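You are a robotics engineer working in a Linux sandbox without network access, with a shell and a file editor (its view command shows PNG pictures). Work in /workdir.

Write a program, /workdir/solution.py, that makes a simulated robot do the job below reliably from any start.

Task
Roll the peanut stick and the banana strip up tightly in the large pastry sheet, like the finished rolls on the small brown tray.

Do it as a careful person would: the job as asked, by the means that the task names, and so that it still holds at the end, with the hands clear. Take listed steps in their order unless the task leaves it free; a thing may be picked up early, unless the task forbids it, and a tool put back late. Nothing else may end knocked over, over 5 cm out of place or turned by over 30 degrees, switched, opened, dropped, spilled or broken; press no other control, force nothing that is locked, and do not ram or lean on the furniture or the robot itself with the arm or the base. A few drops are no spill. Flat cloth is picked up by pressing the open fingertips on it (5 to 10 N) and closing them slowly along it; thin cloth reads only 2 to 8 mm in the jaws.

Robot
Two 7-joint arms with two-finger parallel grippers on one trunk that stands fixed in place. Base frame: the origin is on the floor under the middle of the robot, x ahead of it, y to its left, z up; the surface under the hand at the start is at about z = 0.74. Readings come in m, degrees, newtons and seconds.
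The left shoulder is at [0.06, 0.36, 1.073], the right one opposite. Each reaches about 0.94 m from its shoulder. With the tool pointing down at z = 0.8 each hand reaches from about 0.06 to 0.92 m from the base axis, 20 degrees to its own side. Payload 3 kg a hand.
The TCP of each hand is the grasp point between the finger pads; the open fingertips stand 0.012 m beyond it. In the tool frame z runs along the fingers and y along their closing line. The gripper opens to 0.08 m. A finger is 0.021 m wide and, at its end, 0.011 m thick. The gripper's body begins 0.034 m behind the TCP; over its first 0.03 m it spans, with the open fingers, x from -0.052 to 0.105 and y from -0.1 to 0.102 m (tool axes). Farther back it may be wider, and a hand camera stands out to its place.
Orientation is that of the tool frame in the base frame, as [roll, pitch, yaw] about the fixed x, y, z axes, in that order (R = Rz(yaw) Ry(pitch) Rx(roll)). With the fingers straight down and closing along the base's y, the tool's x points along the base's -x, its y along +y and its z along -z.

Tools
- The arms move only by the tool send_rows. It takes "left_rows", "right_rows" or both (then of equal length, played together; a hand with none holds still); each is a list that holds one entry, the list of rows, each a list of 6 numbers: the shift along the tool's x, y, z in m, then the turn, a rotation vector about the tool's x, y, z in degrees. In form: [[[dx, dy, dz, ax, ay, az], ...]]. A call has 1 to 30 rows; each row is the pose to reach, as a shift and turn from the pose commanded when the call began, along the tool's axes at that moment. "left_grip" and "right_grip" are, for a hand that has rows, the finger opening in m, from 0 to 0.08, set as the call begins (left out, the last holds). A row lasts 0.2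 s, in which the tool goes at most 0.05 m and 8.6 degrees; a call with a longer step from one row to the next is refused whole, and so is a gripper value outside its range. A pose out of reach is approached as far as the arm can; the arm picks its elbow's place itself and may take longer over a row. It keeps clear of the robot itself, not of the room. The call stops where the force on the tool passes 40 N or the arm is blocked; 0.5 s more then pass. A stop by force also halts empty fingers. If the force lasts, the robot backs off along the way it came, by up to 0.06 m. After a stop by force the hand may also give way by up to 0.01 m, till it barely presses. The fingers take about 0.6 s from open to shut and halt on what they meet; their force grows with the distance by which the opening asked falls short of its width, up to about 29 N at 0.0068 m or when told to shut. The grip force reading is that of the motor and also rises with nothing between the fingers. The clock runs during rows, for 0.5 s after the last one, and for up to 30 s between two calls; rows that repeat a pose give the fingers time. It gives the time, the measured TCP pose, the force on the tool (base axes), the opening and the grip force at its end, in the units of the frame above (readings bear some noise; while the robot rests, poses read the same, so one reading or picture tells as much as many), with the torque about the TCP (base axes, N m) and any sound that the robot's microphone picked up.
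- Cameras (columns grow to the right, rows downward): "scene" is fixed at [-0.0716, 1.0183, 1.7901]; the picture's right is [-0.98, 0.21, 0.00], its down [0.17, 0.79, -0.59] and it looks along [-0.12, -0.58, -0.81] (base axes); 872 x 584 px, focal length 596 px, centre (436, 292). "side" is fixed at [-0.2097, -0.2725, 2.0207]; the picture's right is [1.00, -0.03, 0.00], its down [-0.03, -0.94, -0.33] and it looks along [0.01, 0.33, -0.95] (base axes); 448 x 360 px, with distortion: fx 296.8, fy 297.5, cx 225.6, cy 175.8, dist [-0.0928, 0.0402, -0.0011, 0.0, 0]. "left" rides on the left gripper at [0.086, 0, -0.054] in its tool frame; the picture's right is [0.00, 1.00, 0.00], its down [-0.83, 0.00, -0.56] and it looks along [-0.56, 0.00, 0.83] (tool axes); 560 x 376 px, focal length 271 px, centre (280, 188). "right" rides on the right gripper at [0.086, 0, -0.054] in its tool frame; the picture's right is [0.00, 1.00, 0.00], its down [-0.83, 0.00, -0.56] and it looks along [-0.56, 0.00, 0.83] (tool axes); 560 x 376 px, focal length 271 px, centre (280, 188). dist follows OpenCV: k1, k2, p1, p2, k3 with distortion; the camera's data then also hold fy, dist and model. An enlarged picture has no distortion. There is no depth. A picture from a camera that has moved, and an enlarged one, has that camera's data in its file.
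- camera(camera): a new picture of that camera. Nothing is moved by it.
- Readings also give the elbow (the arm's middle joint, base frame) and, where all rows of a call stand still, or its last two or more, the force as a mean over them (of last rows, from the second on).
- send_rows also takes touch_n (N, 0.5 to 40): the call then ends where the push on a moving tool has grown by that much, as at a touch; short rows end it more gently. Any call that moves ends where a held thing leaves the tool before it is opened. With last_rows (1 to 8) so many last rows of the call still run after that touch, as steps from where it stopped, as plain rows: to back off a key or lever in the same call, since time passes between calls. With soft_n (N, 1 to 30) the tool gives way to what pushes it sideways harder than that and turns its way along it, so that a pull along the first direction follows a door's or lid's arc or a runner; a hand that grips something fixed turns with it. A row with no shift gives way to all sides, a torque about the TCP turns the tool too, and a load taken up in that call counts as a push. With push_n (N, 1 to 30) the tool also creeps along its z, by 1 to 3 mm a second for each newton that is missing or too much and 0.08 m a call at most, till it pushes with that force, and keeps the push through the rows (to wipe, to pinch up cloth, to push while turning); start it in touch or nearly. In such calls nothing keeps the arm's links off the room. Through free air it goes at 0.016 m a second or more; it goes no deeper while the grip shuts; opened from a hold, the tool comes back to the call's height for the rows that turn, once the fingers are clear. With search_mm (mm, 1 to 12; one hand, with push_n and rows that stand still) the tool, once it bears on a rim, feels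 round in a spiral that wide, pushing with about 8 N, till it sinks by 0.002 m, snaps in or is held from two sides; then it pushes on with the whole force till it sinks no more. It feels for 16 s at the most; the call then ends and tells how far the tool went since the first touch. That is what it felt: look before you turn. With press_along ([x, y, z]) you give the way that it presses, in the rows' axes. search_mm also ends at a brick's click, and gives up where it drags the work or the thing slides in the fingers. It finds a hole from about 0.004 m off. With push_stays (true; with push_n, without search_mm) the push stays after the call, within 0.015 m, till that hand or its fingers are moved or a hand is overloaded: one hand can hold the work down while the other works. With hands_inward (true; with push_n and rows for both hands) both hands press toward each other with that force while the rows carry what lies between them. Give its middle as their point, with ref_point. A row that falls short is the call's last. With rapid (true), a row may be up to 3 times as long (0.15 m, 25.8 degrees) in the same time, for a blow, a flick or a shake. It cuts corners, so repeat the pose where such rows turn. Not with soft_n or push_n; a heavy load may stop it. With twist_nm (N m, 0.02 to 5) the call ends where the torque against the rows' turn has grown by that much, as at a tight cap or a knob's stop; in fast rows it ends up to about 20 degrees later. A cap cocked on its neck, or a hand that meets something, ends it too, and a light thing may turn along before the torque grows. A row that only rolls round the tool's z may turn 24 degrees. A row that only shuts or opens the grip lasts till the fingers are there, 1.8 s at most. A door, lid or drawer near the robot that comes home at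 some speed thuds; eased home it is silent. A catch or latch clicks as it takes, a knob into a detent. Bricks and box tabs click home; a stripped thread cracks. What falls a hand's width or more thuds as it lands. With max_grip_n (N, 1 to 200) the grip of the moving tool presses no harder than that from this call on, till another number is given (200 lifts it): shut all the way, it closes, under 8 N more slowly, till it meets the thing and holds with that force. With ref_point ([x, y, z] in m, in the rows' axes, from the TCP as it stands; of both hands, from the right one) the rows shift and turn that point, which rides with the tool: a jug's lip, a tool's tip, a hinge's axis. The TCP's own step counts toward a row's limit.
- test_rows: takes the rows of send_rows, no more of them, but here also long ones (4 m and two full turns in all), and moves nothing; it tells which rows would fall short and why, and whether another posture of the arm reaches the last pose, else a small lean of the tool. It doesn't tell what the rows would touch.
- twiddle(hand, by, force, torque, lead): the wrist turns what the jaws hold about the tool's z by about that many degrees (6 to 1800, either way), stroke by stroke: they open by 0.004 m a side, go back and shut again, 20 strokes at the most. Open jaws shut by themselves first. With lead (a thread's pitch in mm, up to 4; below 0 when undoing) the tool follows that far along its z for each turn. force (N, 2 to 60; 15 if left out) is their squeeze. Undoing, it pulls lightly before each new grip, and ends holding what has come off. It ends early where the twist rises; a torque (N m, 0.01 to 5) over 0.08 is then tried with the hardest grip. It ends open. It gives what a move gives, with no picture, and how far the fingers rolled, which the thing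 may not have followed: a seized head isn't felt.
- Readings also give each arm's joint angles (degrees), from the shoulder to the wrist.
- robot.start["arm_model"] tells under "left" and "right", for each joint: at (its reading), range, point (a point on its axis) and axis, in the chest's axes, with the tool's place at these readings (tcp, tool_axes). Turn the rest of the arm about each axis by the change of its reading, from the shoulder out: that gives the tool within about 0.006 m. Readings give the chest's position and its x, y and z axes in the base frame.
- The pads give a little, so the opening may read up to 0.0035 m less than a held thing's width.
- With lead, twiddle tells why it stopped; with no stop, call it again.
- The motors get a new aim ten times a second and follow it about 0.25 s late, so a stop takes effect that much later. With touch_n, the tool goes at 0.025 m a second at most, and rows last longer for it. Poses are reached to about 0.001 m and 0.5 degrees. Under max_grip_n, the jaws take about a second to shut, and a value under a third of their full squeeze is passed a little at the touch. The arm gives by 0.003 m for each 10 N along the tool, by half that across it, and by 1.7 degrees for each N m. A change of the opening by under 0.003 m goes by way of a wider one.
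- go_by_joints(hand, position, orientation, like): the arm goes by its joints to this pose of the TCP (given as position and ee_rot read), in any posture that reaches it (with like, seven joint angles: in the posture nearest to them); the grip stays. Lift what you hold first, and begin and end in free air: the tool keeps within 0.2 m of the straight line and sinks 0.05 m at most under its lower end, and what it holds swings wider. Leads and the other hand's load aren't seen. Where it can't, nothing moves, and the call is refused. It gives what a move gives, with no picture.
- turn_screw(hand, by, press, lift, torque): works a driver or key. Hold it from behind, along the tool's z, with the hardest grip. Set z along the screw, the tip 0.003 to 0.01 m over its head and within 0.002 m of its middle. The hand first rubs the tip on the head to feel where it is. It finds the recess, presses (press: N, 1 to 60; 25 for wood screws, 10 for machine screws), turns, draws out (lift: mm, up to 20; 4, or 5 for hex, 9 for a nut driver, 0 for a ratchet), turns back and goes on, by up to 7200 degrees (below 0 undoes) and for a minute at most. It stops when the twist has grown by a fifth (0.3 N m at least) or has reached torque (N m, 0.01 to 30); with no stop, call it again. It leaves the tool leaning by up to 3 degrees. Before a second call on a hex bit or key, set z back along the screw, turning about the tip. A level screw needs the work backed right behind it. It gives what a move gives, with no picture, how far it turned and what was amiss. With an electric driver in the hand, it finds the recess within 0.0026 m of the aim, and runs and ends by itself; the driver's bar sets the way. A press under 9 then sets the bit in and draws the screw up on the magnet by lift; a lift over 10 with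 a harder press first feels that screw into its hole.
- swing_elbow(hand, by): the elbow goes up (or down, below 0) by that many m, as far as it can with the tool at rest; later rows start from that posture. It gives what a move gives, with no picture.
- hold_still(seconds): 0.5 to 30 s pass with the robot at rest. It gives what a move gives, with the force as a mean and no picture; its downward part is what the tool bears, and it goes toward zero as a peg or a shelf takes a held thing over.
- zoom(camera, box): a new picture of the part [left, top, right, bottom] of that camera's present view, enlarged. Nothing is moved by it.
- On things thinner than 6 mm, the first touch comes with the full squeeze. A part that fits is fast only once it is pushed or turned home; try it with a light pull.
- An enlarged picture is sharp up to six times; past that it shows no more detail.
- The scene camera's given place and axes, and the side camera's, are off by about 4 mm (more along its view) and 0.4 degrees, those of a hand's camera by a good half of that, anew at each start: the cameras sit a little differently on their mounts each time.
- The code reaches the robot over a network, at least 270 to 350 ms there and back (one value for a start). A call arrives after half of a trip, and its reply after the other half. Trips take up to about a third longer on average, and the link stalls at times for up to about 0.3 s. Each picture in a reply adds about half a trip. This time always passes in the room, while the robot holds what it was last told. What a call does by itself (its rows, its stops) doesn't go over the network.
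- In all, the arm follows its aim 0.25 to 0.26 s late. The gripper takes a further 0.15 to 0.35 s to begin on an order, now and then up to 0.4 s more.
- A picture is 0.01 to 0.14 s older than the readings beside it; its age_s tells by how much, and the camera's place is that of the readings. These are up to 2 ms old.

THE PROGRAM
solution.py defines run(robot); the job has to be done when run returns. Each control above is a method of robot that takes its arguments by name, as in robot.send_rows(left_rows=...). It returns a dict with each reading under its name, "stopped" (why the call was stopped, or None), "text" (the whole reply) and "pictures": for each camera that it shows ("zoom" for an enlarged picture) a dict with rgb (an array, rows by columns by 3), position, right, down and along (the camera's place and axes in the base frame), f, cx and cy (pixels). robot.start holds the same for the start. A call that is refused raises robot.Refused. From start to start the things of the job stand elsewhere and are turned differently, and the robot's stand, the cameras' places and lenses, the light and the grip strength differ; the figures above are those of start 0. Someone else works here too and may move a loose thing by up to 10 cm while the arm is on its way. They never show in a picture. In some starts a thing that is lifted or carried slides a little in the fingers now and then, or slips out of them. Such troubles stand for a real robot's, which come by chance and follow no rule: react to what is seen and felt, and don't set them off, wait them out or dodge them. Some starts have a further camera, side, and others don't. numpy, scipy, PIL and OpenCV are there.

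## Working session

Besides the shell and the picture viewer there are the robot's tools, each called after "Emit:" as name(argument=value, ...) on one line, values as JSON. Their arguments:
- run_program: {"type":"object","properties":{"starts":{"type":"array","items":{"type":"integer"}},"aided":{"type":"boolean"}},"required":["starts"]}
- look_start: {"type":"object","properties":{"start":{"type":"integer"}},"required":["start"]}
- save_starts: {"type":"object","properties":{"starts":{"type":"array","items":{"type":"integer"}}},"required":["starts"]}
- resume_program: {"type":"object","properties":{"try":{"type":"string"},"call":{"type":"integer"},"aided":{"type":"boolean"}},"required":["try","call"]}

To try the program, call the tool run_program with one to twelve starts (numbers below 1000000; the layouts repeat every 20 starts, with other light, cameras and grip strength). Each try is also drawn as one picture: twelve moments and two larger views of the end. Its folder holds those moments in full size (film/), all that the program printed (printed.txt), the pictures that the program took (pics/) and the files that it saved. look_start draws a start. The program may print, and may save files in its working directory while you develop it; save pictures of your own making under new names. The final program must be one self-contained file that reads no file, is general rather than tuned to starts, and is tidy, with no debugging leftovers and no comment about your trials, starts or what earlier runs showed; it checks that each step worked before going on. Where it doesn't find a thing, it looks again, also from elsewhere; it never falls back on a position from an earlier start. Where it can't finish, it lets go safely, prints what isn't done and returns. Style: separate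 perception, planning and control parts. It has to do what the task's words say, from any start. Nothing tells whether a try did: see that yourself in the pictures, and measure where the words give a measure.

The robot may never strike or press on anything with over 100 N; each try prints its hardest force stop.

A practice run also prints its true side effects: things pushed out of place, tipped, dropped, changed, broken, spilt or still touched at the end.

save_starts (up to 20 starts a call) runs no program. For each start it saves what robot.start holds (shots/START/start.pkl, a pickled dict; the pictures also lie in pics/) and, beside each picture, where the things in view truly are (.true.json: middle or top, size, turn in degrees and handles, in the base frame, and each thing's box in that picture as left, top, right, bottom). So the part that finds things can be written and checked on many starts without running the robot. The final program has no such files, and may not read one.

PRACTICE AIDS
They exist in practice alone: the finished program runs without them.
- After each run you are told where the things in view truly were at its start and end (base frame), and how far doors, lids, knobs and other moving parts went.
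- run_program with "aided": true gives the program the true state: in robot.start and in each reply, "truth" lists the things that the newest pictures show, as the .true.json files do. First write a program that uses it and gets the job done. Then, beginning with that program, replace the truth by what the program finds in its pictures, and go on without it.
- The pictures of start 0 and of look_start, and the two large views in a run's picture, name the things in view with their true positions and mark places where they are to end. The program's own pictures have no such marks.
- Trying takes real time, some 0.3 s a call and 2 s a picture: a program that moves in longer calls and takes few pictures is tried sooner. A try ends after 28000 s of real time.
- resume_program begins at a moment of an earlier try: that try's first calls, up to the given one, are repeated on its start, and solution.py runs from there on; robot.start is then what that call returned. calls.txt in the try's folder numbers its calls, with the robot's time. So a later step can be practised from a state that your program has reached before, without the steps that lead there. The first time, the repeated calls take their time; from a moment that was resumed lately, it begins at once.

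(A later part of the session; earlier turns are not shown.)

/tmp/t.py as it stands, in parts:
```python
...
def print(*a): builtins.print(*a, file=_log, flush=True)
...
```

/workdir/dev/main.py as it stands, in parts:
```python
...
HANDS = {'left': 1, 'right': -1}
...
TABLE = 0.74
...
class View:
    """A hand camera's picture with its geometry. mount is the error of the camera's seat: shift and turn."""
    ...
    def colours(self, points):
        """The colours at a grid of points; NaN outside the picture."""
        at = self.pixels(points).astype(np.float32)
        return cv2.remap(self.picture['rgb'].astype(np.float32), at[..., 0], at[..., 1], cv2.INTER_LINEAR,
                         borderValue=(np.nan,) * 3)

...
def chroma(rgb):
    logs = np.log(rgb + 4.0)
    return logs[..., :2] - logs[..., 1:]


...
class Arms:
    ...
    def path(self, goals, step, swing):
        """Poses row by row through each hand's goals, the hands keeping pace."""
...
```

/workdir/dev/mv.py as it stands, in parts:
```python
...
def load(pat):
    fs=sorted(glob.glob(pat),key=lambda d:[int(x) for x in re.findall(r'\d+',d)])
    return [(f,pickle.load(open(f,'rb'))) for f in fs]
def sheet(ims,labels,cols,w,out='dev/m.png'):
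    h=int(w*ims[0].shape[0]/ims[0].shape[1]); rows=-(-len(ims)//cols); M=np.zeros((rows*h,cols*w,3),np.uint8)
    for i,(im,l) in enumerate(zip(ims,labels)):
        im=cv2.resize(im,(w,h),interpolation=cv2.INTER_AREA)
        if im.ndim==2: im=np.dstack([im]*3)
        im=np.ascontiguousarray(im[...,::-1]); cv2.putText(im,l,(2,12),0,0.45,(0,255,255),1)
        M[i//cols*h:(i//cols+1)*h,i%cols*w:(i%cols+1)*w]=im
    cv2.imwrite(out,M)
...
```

View /workdir/dev/m.png

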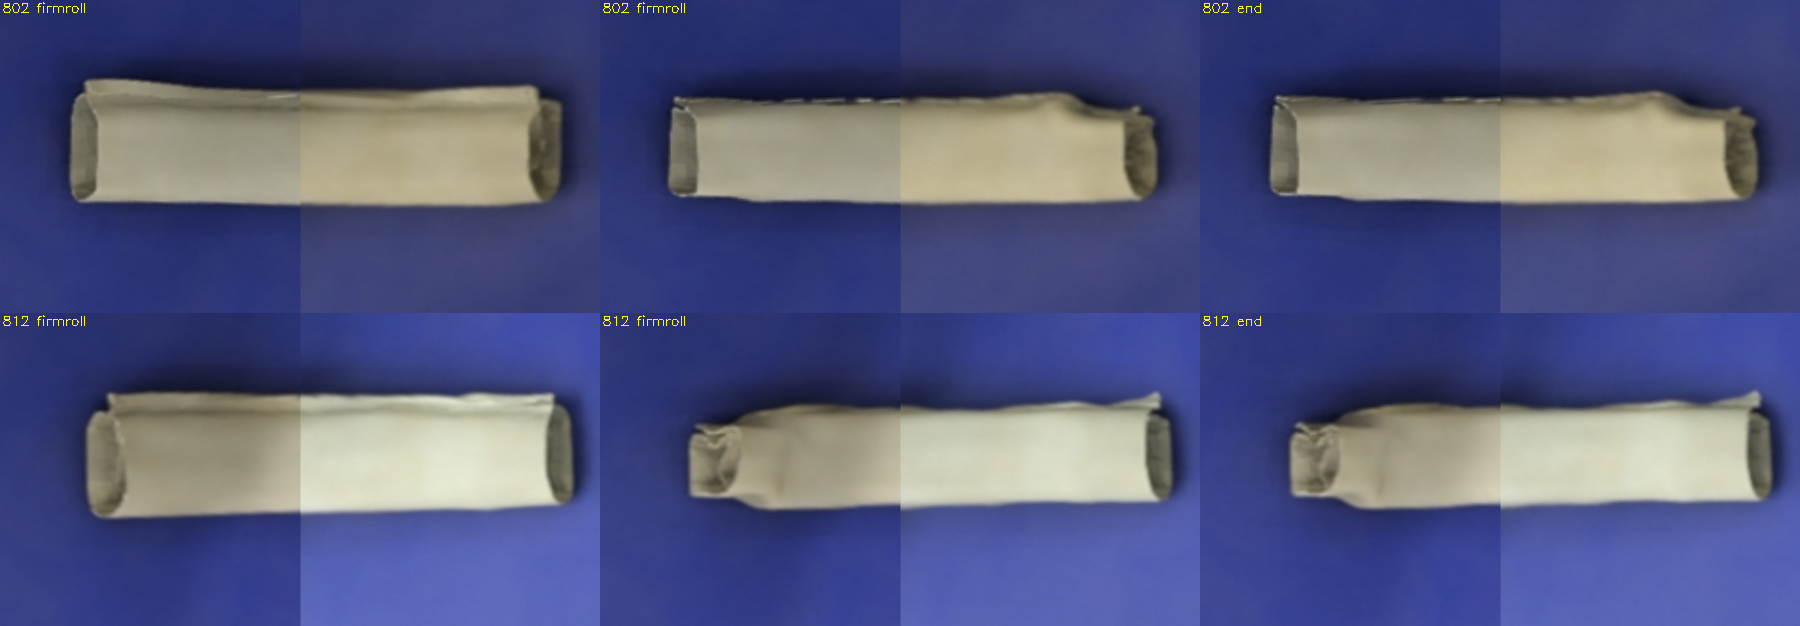

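Emit:
save_starts(starts=[810,5000,5001,5002,5003,5004,5005,5006,5007,5008,5009,5010,5011,5012,5013,5014,5015,5016,5017,5018])

```text
shots/810: start.pkl, pics/000_scene.true.json, pics/000_right.true.json, pics/000_left.true.json, pics/000_side.true.json
shots/5000: start.pkl, pics/000_scene.true.json, pics/000_right.true.json, pics/000_left.true.json, pics/000_side.true.json
shots/5001: start.pkl, pics/000_scene.true.json, pics/000_right.true.json, pics/000_left.true.json, pics/000_side.true.json
shots/5002: start.pkl, pics/000_scene.true.json, pics/000_right.true.json, pics/000_left.true.json, pics/000_side.true.json
shots/5003: start.pkl, pics/000_scene.true.json, pics/000_right.true.json, pics/000_left.true.json, pics/000_side.true.json
shots/5004: start.pkl, pics/000_scene.true.json, pics/000_right.true.json, pics/000_left.true.json, pics/000_side.true.json
shots/5005: start.pkl, pics/000_scene.true.json, pics/000_right.true.json, pics/000_left.true.json, pics/000_side.true.json
shots/5006: start.pkl, pics/000_scene.true.json, pics/000_right.true.json, pics/000_left.true.json, pics/000_side.true.json
shots/5007: start.pkl, pics/000_scene.true.json, pics/000_right.true.json, pics/000_left.true.json, pics/000_side.true.json
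shots/5008: start.pkl, pics/000_scene.true.json, pics/000_right.true.json, pics/000_left.true.json, pics/000_side.true.json
shots/5009: start.pkl, pics/000_scene.true.json, pics/000_right.true.json, pics/000_left.true.json, pics/000_side.true.json
shots/5010: start.pkl, pics/000_scene.true.json, pics/000_right.true.json, pics/000_left.true.json, pics/000_side.true.json
shots/5011: start.pkl, pics/000_scene.true.json, pics/000_right.true.json, pics/000_left.true.json, pics/000_side.true.json
shots/5012: start.pkl, pics/000_scene.true.json, pics/000_right.true.json, pics/000_left.true.json, pics/000_side.true.json
shots/5013: start.pkl, pics/000_scene.true.json, pics/000_right.true.json, pics/000_left.true.json, pics/000_side.true.json
shots/5014: start.pkl, pics/000_scene.true.json, pics/000_right.true.json, pics/000_left.true.json, pics/000_side.true.json
shots/5015: start.pkl, pics/000_scene.true.json, pics/000_right.true.json, pics/000_left.true.json, pics/000_side.true.json
shots/5016: start.pkl, pics/000_scene.true.json, pics/000_right.true.json, pics/000_left.true.json, pics/000_side.true.json
shots/5017: start.pkl, pics/000_scene.true.json, pics/000_right.true.json, pics/000_left.true.json, pics/000_side.true.json
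shots/5018: start.pkl, pics/000_scene.true.json, pics/000_right.true.json, pics/000_left.true.json, pics/000_side.true.json
```

Emit:
save_starts(starts=[5019,5020,5021,5022,5023,5024,5025,5026,5027,5028,5029,5030,5031,5032,5033,5034,5035,5036,5037,5038])

```text
shots/5019: start.pkl, pics/000_scene.true.json, pics/000_right.true.json, pics/000_left.true.json, pics/000_side.true.json
shots/5020: start.pkl, pics/000_scene.true.json, pics/000_right.true.json, pics/000_left.true.json, pics/000_side.true.json
shots/5021: start.pkl, pics/000_scene.true.json, pics/000_right.true.json, pics/000_left.true.json, pics/000_side.true.json
shots/5022: start.pkl, pics/000_scene.true.json, pics/000_right.true.json, pics/000_left.true.json, pics/000_side.true.json
shots/5023: start.pkl, pics/000_scene.true.json, pics/000_right.true.json, pics/000_left.true.json, pics/000_side.true.json
shots/5024: start.pkl, pics/000_scene.true.json, pics/000_right.true.json, pics/000_left.true.json, pics/000_side.true.json
shots/5025: start.pkl, pics/000_scene.true.json, pics/000_right.true.json, pics/000_left.true.json, pics/000_side.true.json
shots/5026: start.pkl, pics/000_scene.true.json, pics/000_right.true.json, pics/000_left.true.json, pics/000_side.true.json
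shots/5027: start.pkl, pics/000_scene.true.json, pics/000_right.true.json, pics/000_left.true.json, pics/000_side.true.json
shots/5028: start.pkl, pics/000_scene.true.json, pics/000_right.true.json, pics/000_left.true.json, pics/000_side.true.json
shots/5029: start.pkl, pics/000_scene.true.json, pics/000_right.true.json, pics/000_left.true.json, pics/000_side.true.json
shots/5030: start.pkl, pics/000_scene.true.json, pics/000_right.true.json, pics/000_left.true.json, pics/000_side.true.json
shots/5031: start.pkl, pics/000_scene.true.json, pics/000_right.true.json, pics/000_left.true.json, pics/000_side.true.json
shots/5032: start.pkl, pics/000_scene.true.json, pics/000_right.true.json, pics/000_left.true.json, pics/000_side.true.json
shots/5033: start.pkl, pics/000_scene.true.json, pics/000_right.true.json, pics/000_left.true.json, pics/000_side.true.json
shots/5034: start.pkl, pics/000_scene.true.json, pics/000_right.true.json, pics/000_left.true.json, pics/000_side.true.json
shots/5035: start.pkl, pics/000_scene.true.json, pics/000_right.true.json, pics/000_left.true.json, pics/000_side.true.json
shots/5036: start.pkl, pics/000_scene.true.json, pics/000_right.true.json, pics/000_left.true.json, pics/000_side.true.json
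shots/5037: start.pkl, pics/000_scene.true.json, pics/000_right.true.json, pics/000_left.true.json, pics/000_side.true.json
shots/5038: start.pkl, pics/000_scene.true.json, pics/000_right.true.json, pics/000_left.true.json, pics/000_side.true.json
```

Emit:
save_starts(starts=[5039,5040,5041,5042,5043,5044,5045,5046,5047,5048,5049,5050,5051,5052,5053,5054,5055,5056,5057,5058])

```text
shots/5039: start.pkl, pics/000_scene.true.json, pics/000_right.true.json, pics/000_left.true.json, pics/000_side.true.json
shots/5040: start.pkl, pics/000_scene.true.json, pics/000_right.true.json, pics/000_left.true.json, pics/000_side.true.json
shots/5041: start.pkl, pics/000_scene.true.json, pics/000_right.true.json, pics/000_left.true.json, pics/000_side.true.json
shots/5042: start.pkl, pics/000_scene.true.json, pics/000_right.true.json, pics/000_left.true.json, pics/000_side.true.json
shots/5043: start.pkl, pics/000_scene.true.json, pics/000_right.true.json, pics/000_left.true.json, pics/000_side.true.json
shots/5044: start.pkl, pics/000_scene.true.json, pics/000_right.true.json, pics/000_left.true.json, pics/000_side.true.json
shots/5045: start.pkl, pics/000_scene.true.json, pics/000_right.true.json, pics/000_left.true.json, pics/000_side.true.json
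shots/5046: start.pkl, pics/000_scene.true.json, pics/000_right.true.json, pics/000_left.true.json, pics/000_side.true.json
shots/5047: start.pkl, pics/000_scene.true.json, pics/000_right.true.json, pics/000_left.true.json, pics/000_side.true.json
shots/5048: start.pkl, pics/000_scene.true.json, pics/000_right.true.json, pics/000_left.true.json, pics/000_side.true.json
shots/5049: start.pkl, pics/000_scene.true.json, pics/000_right.true.json, pics/000_left.true.json, pics/000_side.true.json
shots/5050: start.pkl, pics/000_scene.true.json, pics/000_right.true.json, pics/000_left.true.json, pics/000_side.true.json
shots/5051: start.pkl, pics/000_scene.true.json, pics/000_right.true.json, pics/000_left.true.json, pics/000_side.true.json
shots/5052: start.pkl, pics/000_scene.true.json, pics/000_right.true.json, pics/000_left.true.json, pics/000_side.true.json
shots/5053: start.pkl, pics/000_scene.true.json, pics/000_right.true.json, pics/000_left.true.json, pics/000_side.true.json
shots/5054: start.pkl, pics/000_scene.true.json, pics/000_right.true.json, pics/000_left.true.json, pics/000_side.true.json
shots/5055: start.pkl, pics/000_scene.true.json, pics/000_right.true.json, pics/000_left.true.json, pics/000_side.true.json
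shots/5056: start.pkl, pics/000_scene.true.json, pics/000_right.true.json, pics/000_left.true.json, pics/000_side.true.json
shots/5057: start.pkl, pics/000_scene.true.json, pics/000_right.true.json, pics/000_left.true.json, pics/000_side.true.json
shots/5058: start.pkl, pics/000_scene.true.json, pics/000_right.true.json, pics/000_left.true.json, pics/000_side.true.json
```

Emit:
save_starts(starts=[5059,5060,5061,5062,5063,5064,5065,5066,5067,5068,5069,5070,5071,5072,5073,5074,5075,5076,5077,5078])

```text
shots/5059: start.pkl, pics/000_scene.true.json, pics/000_right.true.json, pics/000_left.true.json, pics/000_side.true.json
shots/5060: start.pkl, pics/000_scene.true.json, pics/000_right.true.json, pics/000_left.true.json, pics/000_side.true.json
shots/5061: start.pkl, pics/000_scene.true.json, pics/000_right.true.json, pics/000_left.true.json, pics/000_side.true.json
shots/5062: start.pkl, pics/000_scene.true.json, pics/000_right.true.json, pics/000_left.true.json, pics/000_side.true.json
shots/5063: start.pkl, pics/000_scene.true.json, pics/000_right.true.json, pics/000_left.true.json, pics/000_side.true.json
shots/5064: start.pkl, pics/000_scene.true.json, pics/000_right.true.json, pics/000_left.true.json, pics/000_side.true.json
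shots/5065: start.pkl, pics/000_scene.true.json, pics/000_right.true.json, pics/000_left.true.json, pics/000_side.true.json
shots/5066: start.pkl, pics/000_scene.true.json, pics/000_right.true.json, pics/000_left.true.json, pics/000_side.true.json
shots/5067: start.pkl, pics/000_scene.true.json, pics/000_right.true.json, pics/000_left.true.json, pics/000_side.true.json
shots/5068: start.pkl, pics/000_scene.true.json, pics/000_right.true.json, pics/000_left.true.json, pics/000_side.true.json
shots/5069: start.pkl, pics/000_scene.true.json, pics/000_right.true.json, pics/000_left.true.json, pics/000_side.true.json
shots/5070: start.pkl, pics/000_scene.true.json, pics/000_right.true.json, pics/000_left.true.json, pics/000_side.true.json
shots/5071: start.pkl, pics/000_scene.true.json, pics/000_right.true.json, pics/000_left.true.json, pics/000_side.true.json
shots/5072: start.pkl, pics/000_scene.true.json, pics/000_right.true.json, pics/000_left.true.json, pics/000_side.true.json
shots/5073: start.pkl, pics/000_scene.true.json, pics/000_right.true.json, pics/000_left.true.json, pics/000_side.true.json
shots/5074: start.pkl, pics/000_scene.true.json, pics/000_right.true.json, pics/000_left.true.json, pics/000_side.true.json
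shots/5075: start.pkl, pics/000_scene.true.json, pics/000_right.true.json, pics/000_left.true.json, pics/000_side.true.json
shots/5076: start.pkl, pics/000_scene.true.json, pics/000_right.true.json, pics/000_left.true.json, pics/000_side.true.json
shots/5077: start.pkl, pics/000_scene.true.json, pics/000_right.true.json, pics/000_left.true.json, pics/000_side.true.json
shots/5078: start.pkl, pics/000_scene.true.json, pics/000_right.true.json, pics/000_left.true.json, pics/000_side.true.json
```

Emit:
save_starts(starts=[5079,5080,5081,5082,5083,5084,5085,5086,5087,5088,5089,5090,5091,5092,5093,5094,5095,5096,5097,5098])

```text
shots/5079: start.pkl, pics/000_scene.true.json, pics/000_right.true.json, pics/000_left.true.json, pics/000_side.true.json
shots/5080: start.pkl, pics/000_scene.true.json, pics/000_right.true.json, pics/000_left.true.json, pics/000_side.true.json
shots/5081: start.pkl, pics/000_scene.true.json, pics/000_right.true.json, pics/000_left.true.json, pics/000_side.true.json
shots/5082: start.pkl, pics/000_scene.true.json, pics/000_right.true.json, pics/000_left.true.json, pics/000_side.true.json
shots/5083: start.pkl, pics/000_scene.true.json, pics/000_right.true.json, pics/000_left.true.json, pics/000_side.true.json
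shots/5084: start.pkl, pics/000_scene.true.json, pics/000_right.true.json, pics/000_left.true.json, pics/000_side.true.json
shots/5085: start.pkl, pics/000_scene.true.json, pics/000_right.true.json, pics/000_left.true.json, pics/000_side.true.json
shots/5086: start.pkl, pics/000_scene.true.json, pics/000_right.true.json, pics/000_left.true.json, pics/000_side.true.json
shots/5087: start.pkl, pics/000_scene.true.json, pics/000_right.true.json, pics/000_left.true.json, pics/000_side.true.json
shots/5088: start.pkl, pics/000_scene.true.json, pics/000_right.true.json, pics/000_left.true.json, pics/000_side.true.json
shots/5089: start.pkl, pics/000_scene.true.json, pics/000_right.true.json, pics/000_left.true.json, pics/000_side.true.json
shots/5090: start.pkl, pics/000_scene.true.json, pics/000_right.true.json, pics/000_left.true.json, pics/000_side.true.json
shots/5091: start.pkl, pics/000_scene.true.json, pics/000_right.true.json, pics/000_left.true.json, pics/000_side.true.json
shots/5092: start.pkl, pics/000_scene.true.json, pics/000_right.true.json, pics/000_left.true.json, pics/000_side.true.json
shots/5093: start.pkl, pics/000_scene.true.json, pics/000_right.true.json, pics/000_left.true.json, pics/000_side.true.json
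shots/5094: start.pkl, pics/000_scene.true.json, pics/000_right.true.json, pics/000_left.true.json, pics/000_side.true.json
shots/5095: start.pkl, pics/000_scene.true.json, pics/000_right.true.json, pics/000_left.true.json, pics/000_side.true.json
shots/5096: start.pkl, pics/000_scene.true.json, pics/000_right.true.json, pics/000_left.true.json, pics/000_side.true.json
shots/5097: start.pkl, pics/000_scene.true.json, pics/000_right.true.json, pics/000_left.true.json, pics/000_side.true.json
shots/5098: start.pkl, pics/000_scene.true.json, pics/000_right.true.json, pics/000_left.true.json, pics/000_side.true.json
```

```bash
cd /workdir; cat > dev/camstat.py <<'EOF'
import sys,glob,pickle,numpy as np,cv2
sys.path.insert(0,'dev'); from main import *; import mv
rows=[];ims={}
for f in sorted(glob.glob('shots/*/start.pkl')):
    s=pickle.load(open(f,'rb')); n=f.split('/')[1]
    for cam,p in s['pictures'].items():
        rgb=p['rgb']; g=cv2.cvtColor(rgb,cv2.COLOR_RGB2GRAY).astype(np.float32)
        c=np.median(chroma(rgb[::3,::3].astype(np.float32)).reshape(-1,2),axis=0)
        noise=np.median(np.abs(g-cv2.medianBlur(g,3)+0.0).reshape(-1)[::1]+0)+np.mean(np.minimum(np.abs(g-cv2.blur(g,(3,3))),4))
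        sharp=np.percentile(np.abs(cv2.Laplacian(cv2.GaussianBlur(g,(0,0),0.8),cv2.CV_32F)),99.7)/np.std(g)
        rows.append((n,cam,*c,np.median(g),(rgb.max(-1)>=253).mean(),noise,sharp)); ims[n,cam]=rgb
names='rg gb lum clip noise sharp'.split()
sel=[]
for cams in (('left',),('right',),('scene',),('side',)):
    R=[r for r in rows if r[1] in cams]; A=np.array([r[2:] for r in R]); print(cams,len(R))
    for i,nm in enumerate(names):
        o=np.argsort(A[:,i]); print('  ',nm,'med %.2f'%np.median(A[:,i]),'low',[(R[k][0],round(A[k,i],2)) for k in o[:4]],'high',[(R[k][0],round(A[k,i],2)) for k in o[::-1][:4]])
        if cams[0] in HANDS:
            for k in (o[0],o[-1]): sel.append((R[k][:2],nm))
mv.sheet([ims[k] for k,_ in sel],[f'{k[0]} {k[1]} {nm}' for k,nm in sel],6,320)
EOF
python3 dev/camstat.py | sed 's/np.float64//g'
```

```text
('left',) 126
   rg med 0.25 low [('5062', (0.17)), ('19', (0.18)), ('5013', (0.19)), ('5081', (0.19))] high [('810', (0.5)), ('5002', (0.34)), ('5008', (0.33)), ('5016', (0.32))]
   gb med 0.36 low [('19', (0.3)), ('5023', (0.3)), ('5007', (0.31)), ('80', (0.31))] high [('810', (0.54)), ('5002', (0.5)), ('5079', (0.48)), ('5016', (0.47))]
   lum med 116.00 low [('5036', (85.0)), ('5076', (88.0)), ('5081', (91.0)), ('5040', (92.0))] high [('5090', (175.0)), ('7', (150.0)), ('5046', (148.0)), ('5065', (148.0))]
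   clip med 0.00 low [('1', (0.0)), ('12', (0.0)), ('120', (0.0)), ('20', (0.0))] high [('5090', (0.1)), ('5065', (0.01)), ('5046', (0.0)), ('5018', (0.0))]
   noise med 0.93 low [('5082', (0.71)), ('5077', (0.75)), ('5048', (0.75)), ('5084', (0.75))] high [('5018', (2.3)), ('5046', (2.28)), ('5090', (2.24)), ('60', (1.19))]
   sharp med 0.93 low [('5048', (0.51)), ('6', (0.52)), ('5082', (0.55)), ('5087', (0.55))] high [('5062', (1.39)), ('60', (1.35)), ('2', (1.35)), ('5067', (1.31))]
('right',) 126
   rg med 0.25 low [('6', (0.07)), ('80', (0.17)), ('5046', (0.17)), ('5000', (0.19))] high [('5044', (0.33)), ('5083', (0.33)), ('810', (0.32)), ('40', (0.31))]
   gb med 0.35 low [('6', (0.14)), ('5076', (0.19)), ('5046', (0.19)), ('18', (0.22))] high [('5079', (0.48)), ('5009', (0.45)), ('5029', (0.45)), ('5002', (0.45))]
   lum med 106.50 low [('20', (83.0)), ('12', (87.0)), ('5033', (88.0)), ('10', (90.0))] high [('5057', (167.0)), ('5009', (147.0)), ('5065', (138.0)), ('5089', (137.0))]
   clip med 0.00 low [('0', (0.0)), ('1', (0.0)), ('10', (0.0)), ('100', (0.0))] high [('5035', (0.07)), ('5057', (0.06)), ('19', (0.05)), ('60', (0.03))]
   noise med 0.85 low [('80', (0.66)), ('5001', (0.68)), ('5081', (0.7)), ('5052', (0.7))] high [('5094', (2.15)), ('5054', (1.15)), ('5009', (1.11)), ('5059', (1.09))]
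   sharp med 0.87 low [('60', (0.47)), ('100', (0.51)), ('4', (0.52)), ('80', (0.54))] high [('5088', (1.38)), ('5', (1.34)), ('5016', (1.28)), ('5009', (1.23))]
('scene',) 126
   rg med 0.05 low [('5085', (-0.05)), ('5023', (-0.03)), ('5076', (-0.03)), ('100', (-0.02))] high [('5033', (0.18)), ('5073', (0.15)), ('12', (0.12)), ('5089', (0.12))]
   gb med 0.11 low [('5054', (0.01)), ('5023', (0.03)), ('5051', (0.03)), ('5056', (0.03))] high [('5079', (0.21)), ('5092', (0.2)), ('5072', (0.19)), ('5090', (0.19))]
   lum med 97.50 low [('10', (63.0)), ('5020', (63.0)), ('5048', (66.0)), ('13', (68.0))] high [('5035', (155.0)), ('5061', (154.0)), ('5013', (144.0)), ('5093', (134.0))]
   clip med 0.03 low [('5009', (0.0)), ('5059', (0.0)), ('5095', (0.0)), ('13', (0.0))] high [('5061', (0.15)), ('5091', (0.08)), ('5023', (0.08)), ('5017', (0.08))]
   noise med 2.44 low [('5072', (1.17)), ('5059', (1.19)), ('5075', (1.26)), ('5062', (1.27))] high [('5091', (2.75)), ('5012', (2.74)), ('5030', (2.72)), ('5069', (2.71))]
   sharp med 0.92 low [('5004', (0.69)), ('5092', (0.69)), ('5074', (0.71)), ('5000', (0.73))] high [('5096', (1.52)), ('5076', (1.3)), ('810', (1.25)), ('100', (1.24))]
('side',) 126
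   rg med 0.03 low [('5046', (-0.04)), ('19', (-0.03)), ('5040', (-0.03)), ('100', (-0.03))] high [('5041', (0.16)), ('5048', (0.11)), ('5004', (0.09)), ('5071', (0.09))]
   gb med 0.09 low [('5054', (0.0)), ('5073', (0.0)), ('5056', (0.0)), ('5060', (0.01))] high [('5041', (0.23)), ('14', (0.21)), ('5079', (0.2)), ('5066', (0.18))]
   lum med 85.00 low [('5002', (61.0)), ('5075', (64.0)), ('5028', (65.0)), ('5015', (66.0))] high [('80', (120.0)), ('5032', (119.0)), ('5003', (111.0)), ('5', (109.0))]
   clip med 0.04 low [('2', (0.0)), ('5028', (0.0)), ('5057', (0.0)), ('5085', (0.0))] high [('80', (0.13)), ('5095', (0.12)), ('5032', (0.11)), ('5072', (0.11))]
   noise med 2.54 low [('5024', (1.38)), ('5080', (1.4)), ('5084', (1.4)), ('5042', (1.41))] high [('5032', (2.93)), ('5077', (2.8)), ('5058', (2.8)), ('5020', (2.79))]
   sharp med 0.88 low [('5024', (0.67)), ('5042', (0.67)), ('5059', (0.68)), ('5080', (0.69))] high [('5021', (1.1)), ('5041', (1.09)), ('5077', (1.05)), ('5058', (1.04))]
```

View /workdir/dev/m.png

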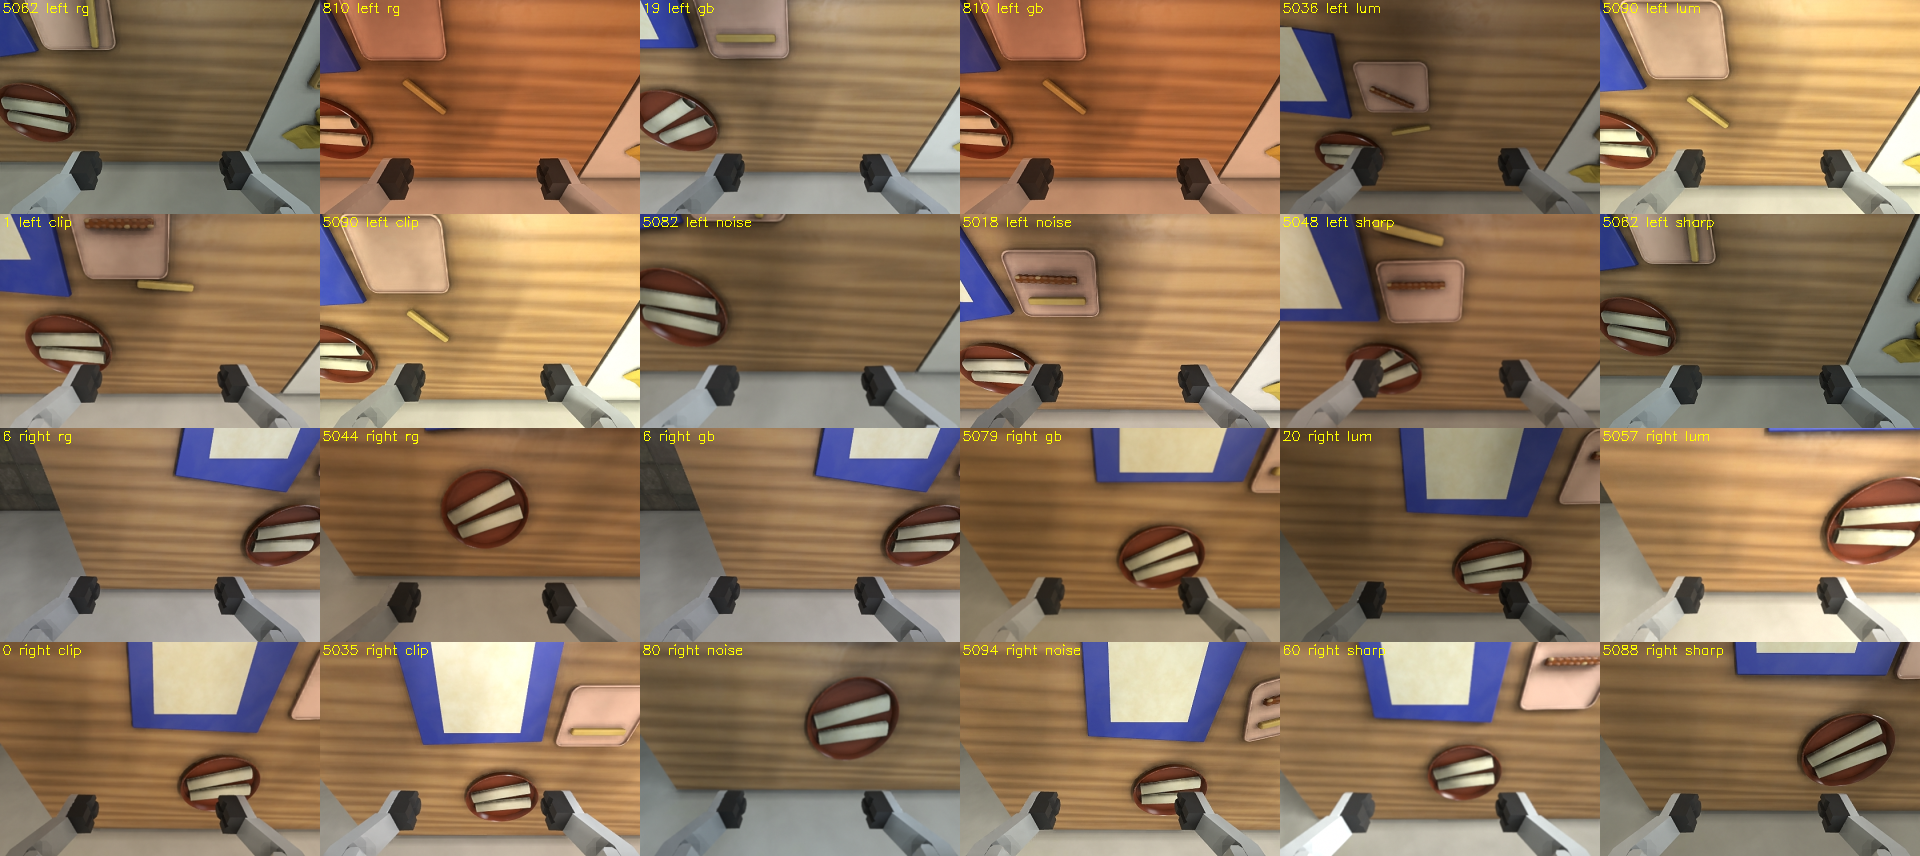

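```bash
cd /workdir; cat > dev/woodchk.py <<'EOF'
import sys,glob,pickle,numpy as np
sys.path.insert(0,'dev'); from main import *
def est(pictures):
    x, y = np.meshgrid(np.arange(0.3, 0.85, 0.005), np.arange(-0.3, 0.5, 0.005))
    table = np.dstack([x, y, np.full_like(x, TABLE)])
    s = np.concatenate([chroma(View(p).colours(table)).reshape(-1, 2) for p in pictures]); s=s[~np.isnan(s).any(1)]
    w=np.median(s,0); w0=w
    for r in (0.2,0.15,0.15):
        k=np.linalg.norm(s-w,axis=1)<r; w=np.median(s[k],0)
    return w,k.mean(),w0
seen=set(); R={}
for d in sorted(glob.glob('runs/0[2-9]*_start*')):
    for hand in HANDS:
        fs=sorted(glob.glob(f'{d}/v*_slideout_{hand}.pkl')); key=(d.split('start')[1],hand)
        if not fs or key in seen: continue
        seen.add(key)
        old=pickle.load(open(fs[0],'rb'))['wood']
        L=lambda pat:[pickle.load(open(f,'rb'))['pic'] for f in sorted(glob.glob(f'{d}/v*_{pat}_{hand}.pkl'))]
        for nm,ps in (('rest',L('searchboard')[:1]),('shots',L('findboard')),('first',L('findboard')[:1]),('second',L('findboard')[1:2])):
            if ps:
                w,k,w0=est(ps); R.setdefault((nm,hand),[]).append([*(w-old),k,*(w0-w),*w]) if key!=('810','left') else print(nm,w,k)
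np.set_printoptions(precision=3,suppress=True)
for k,v in R.items(): print(k,len(v)); print(np.percentile(v,[0,50,100],axis=0))
EOF
python3 dev/woodchk.py
```

```text
rest [0.5164125 0.5680392] 0.5402897813929842
shots [0.28560686 0.31678057] 0.2845312780068113
first [0.45520782 0.37952805] 0.24161136554818208
second [0.28275168 0.32048893] 0.30589105250184867
('rest', 'left') 33
[[-0.005 -0.003  0.52  -0.026 -0.065  0.204  0.305]
 [ 0.003  0.008  0.573 -0.015 -0.029  0.276  0.423]
 [ 0.019  0.052  0.639 -0.007 -0.013  0.354  0.478]]
('shots', 'left') 33
[[-0.24  -0.257  0.154 -0.06  -0.186 -0.022  0.095]
 [-0.223 -0.219  0.32   0.068  0.021  0.065  0.201]
 [ 0.015  0.047  0.479  0.154  0.069  0.35   0.471]]
('first', 'left') 33
[[-0.246 -0.303  0.198 -0.059 -0.185  0.     0.05 ]
 [-0.012 -0.052  0.396 -0.038 -0.115  0.25   0.308]
 [ 0.015  0.046  0.493  0.126  0.095  0.352  0.476]]
('second', 'left') 33
[[-0.233 -0.241  0.244 -0.074 -0.175 -0.023  0.088]
 [-0.225 -0.221  0.326  0.02   0.026  0.054  0.186]
 [ 0.018  0.026  0.45   0.096  0.042  0.336  0.456]]
('shots', 'right') 34
[[-0.227 -0.248  0.301 -0.074 -0.117 -0.04   0.067]
 [-0.22  -0.228  0.329  0.119  0.025  0.057  0.178]
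 [-0.006 -0.028  0.378  0.157  0.041  0.362  0.413]]
('first', 'right') 34
[[-0.185 -0.23   0.136 -0.06  -0.176  0.105  0.113]
 [-0.051 -0.14   0.275 -0.01  -0.053  0.238  0.268]
 [ 0.019  0.048  0.506  0.107  0.059  0.383  0.488]]
('second', 'right') 34
[[-0.228 -0.24   0.302  0.012 -0.001 -0.043  0.075]
 [-0.221 -0.224  0.35   0.039  0.012  0.054  0.178]
 [-0.211 -0.178  0.426  0.082  0.022  0.155  0.262]]
```

```bash
cd /workdir; python3 - <<'EOF'
s=open('dev/woodchk.py').read()
s=s.replace("w=np.median(s,0); w0=w","o=s[np.argsort(s.sum(1))]; w=np.median(o[int(.65*len(o)):int(.9*len(o))],0); w0=w").replace("(0.2,0.15,0.15)","(0.15,0.15)")
open('dev/woodchk.py','w').write(s)
EOF
python3 dev/woodchk.py
```

```text
rest [0.516474   0.56806636] 0.5396542958820539
shots [0.5153086 0.5627222] 0.3863057895680229
first [0.5170007 0.563931 ] 0.4061127208150294
second [0.5191417  0.57167816] 0.3652945526250924
('rest', 'left') 33
[[-0.005 -0.003  0.52   0.004  0.006  0.204  0.305]
 [ 0.003  0.008  0.573  0.006  0.011  0.276  0.423]
 [ 0.019  0.052  0.639  0.011  0.024  0.354  0.478]]
('shots', 'left') 33
[[-0.002 -0.003  0.354 -0.002 -0.005  0.203  0.305]
 [ 0.003  0.006  0.405  0.002  0.004  0.279  0.421]
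 [ 0.018  0.047  0.478  0.004  0.008  0.35   0.472]]
('first', 'left') 33
[[-0.004 -0.011  0.385 -0.    -0.001  0.202  0.311]
 [ 0.002  0.005  0.414  0.003  0.006  0.278  0.416]
 [ 0.015  0.046  0.491  0.005  0.009  0.352  0.476]]
('second', 'left') 33
[[-0.001  0.001  0.315 -0.006 -0.017  0.208  0.309]
 [ 0.007  0.014  0.399  0.001  0.002  0.284  0.431]
 [ 0.023  0.063  0.449  0.003  0.006  0.356  0.484]]
('shots', 'right') 34
[[-0.003 -0.014  0.319 -0.002 -0.005  0.177  0.284]
 [ 0.001 -0.     0.364  0.001  0.003  0.279  0.401]
 [ 0.014  0.034  0.408  0.006  0.008  0.38   0.474]]
('first', 'right') 34
[[-0.003 -0.013  0.374 -0.    -0.001  0.183  0.297]
 [ 0.005  0.011  0.413  0.003  0.006  0.282  0.409]
 [ 0.021  0.048  0.504  0.005  0.01   0.383  0.488]]
('second', 'right') 34
[[-0.011 -0.019  0.222 -0.01  -0.024  0.179  0.283]
 [-0.    -0.008  0.309 -0.001 -0.004  0.276  0.399]
 [ 0.016  0.031  0.348  0.003  0.003  0.383  0.472]]
```

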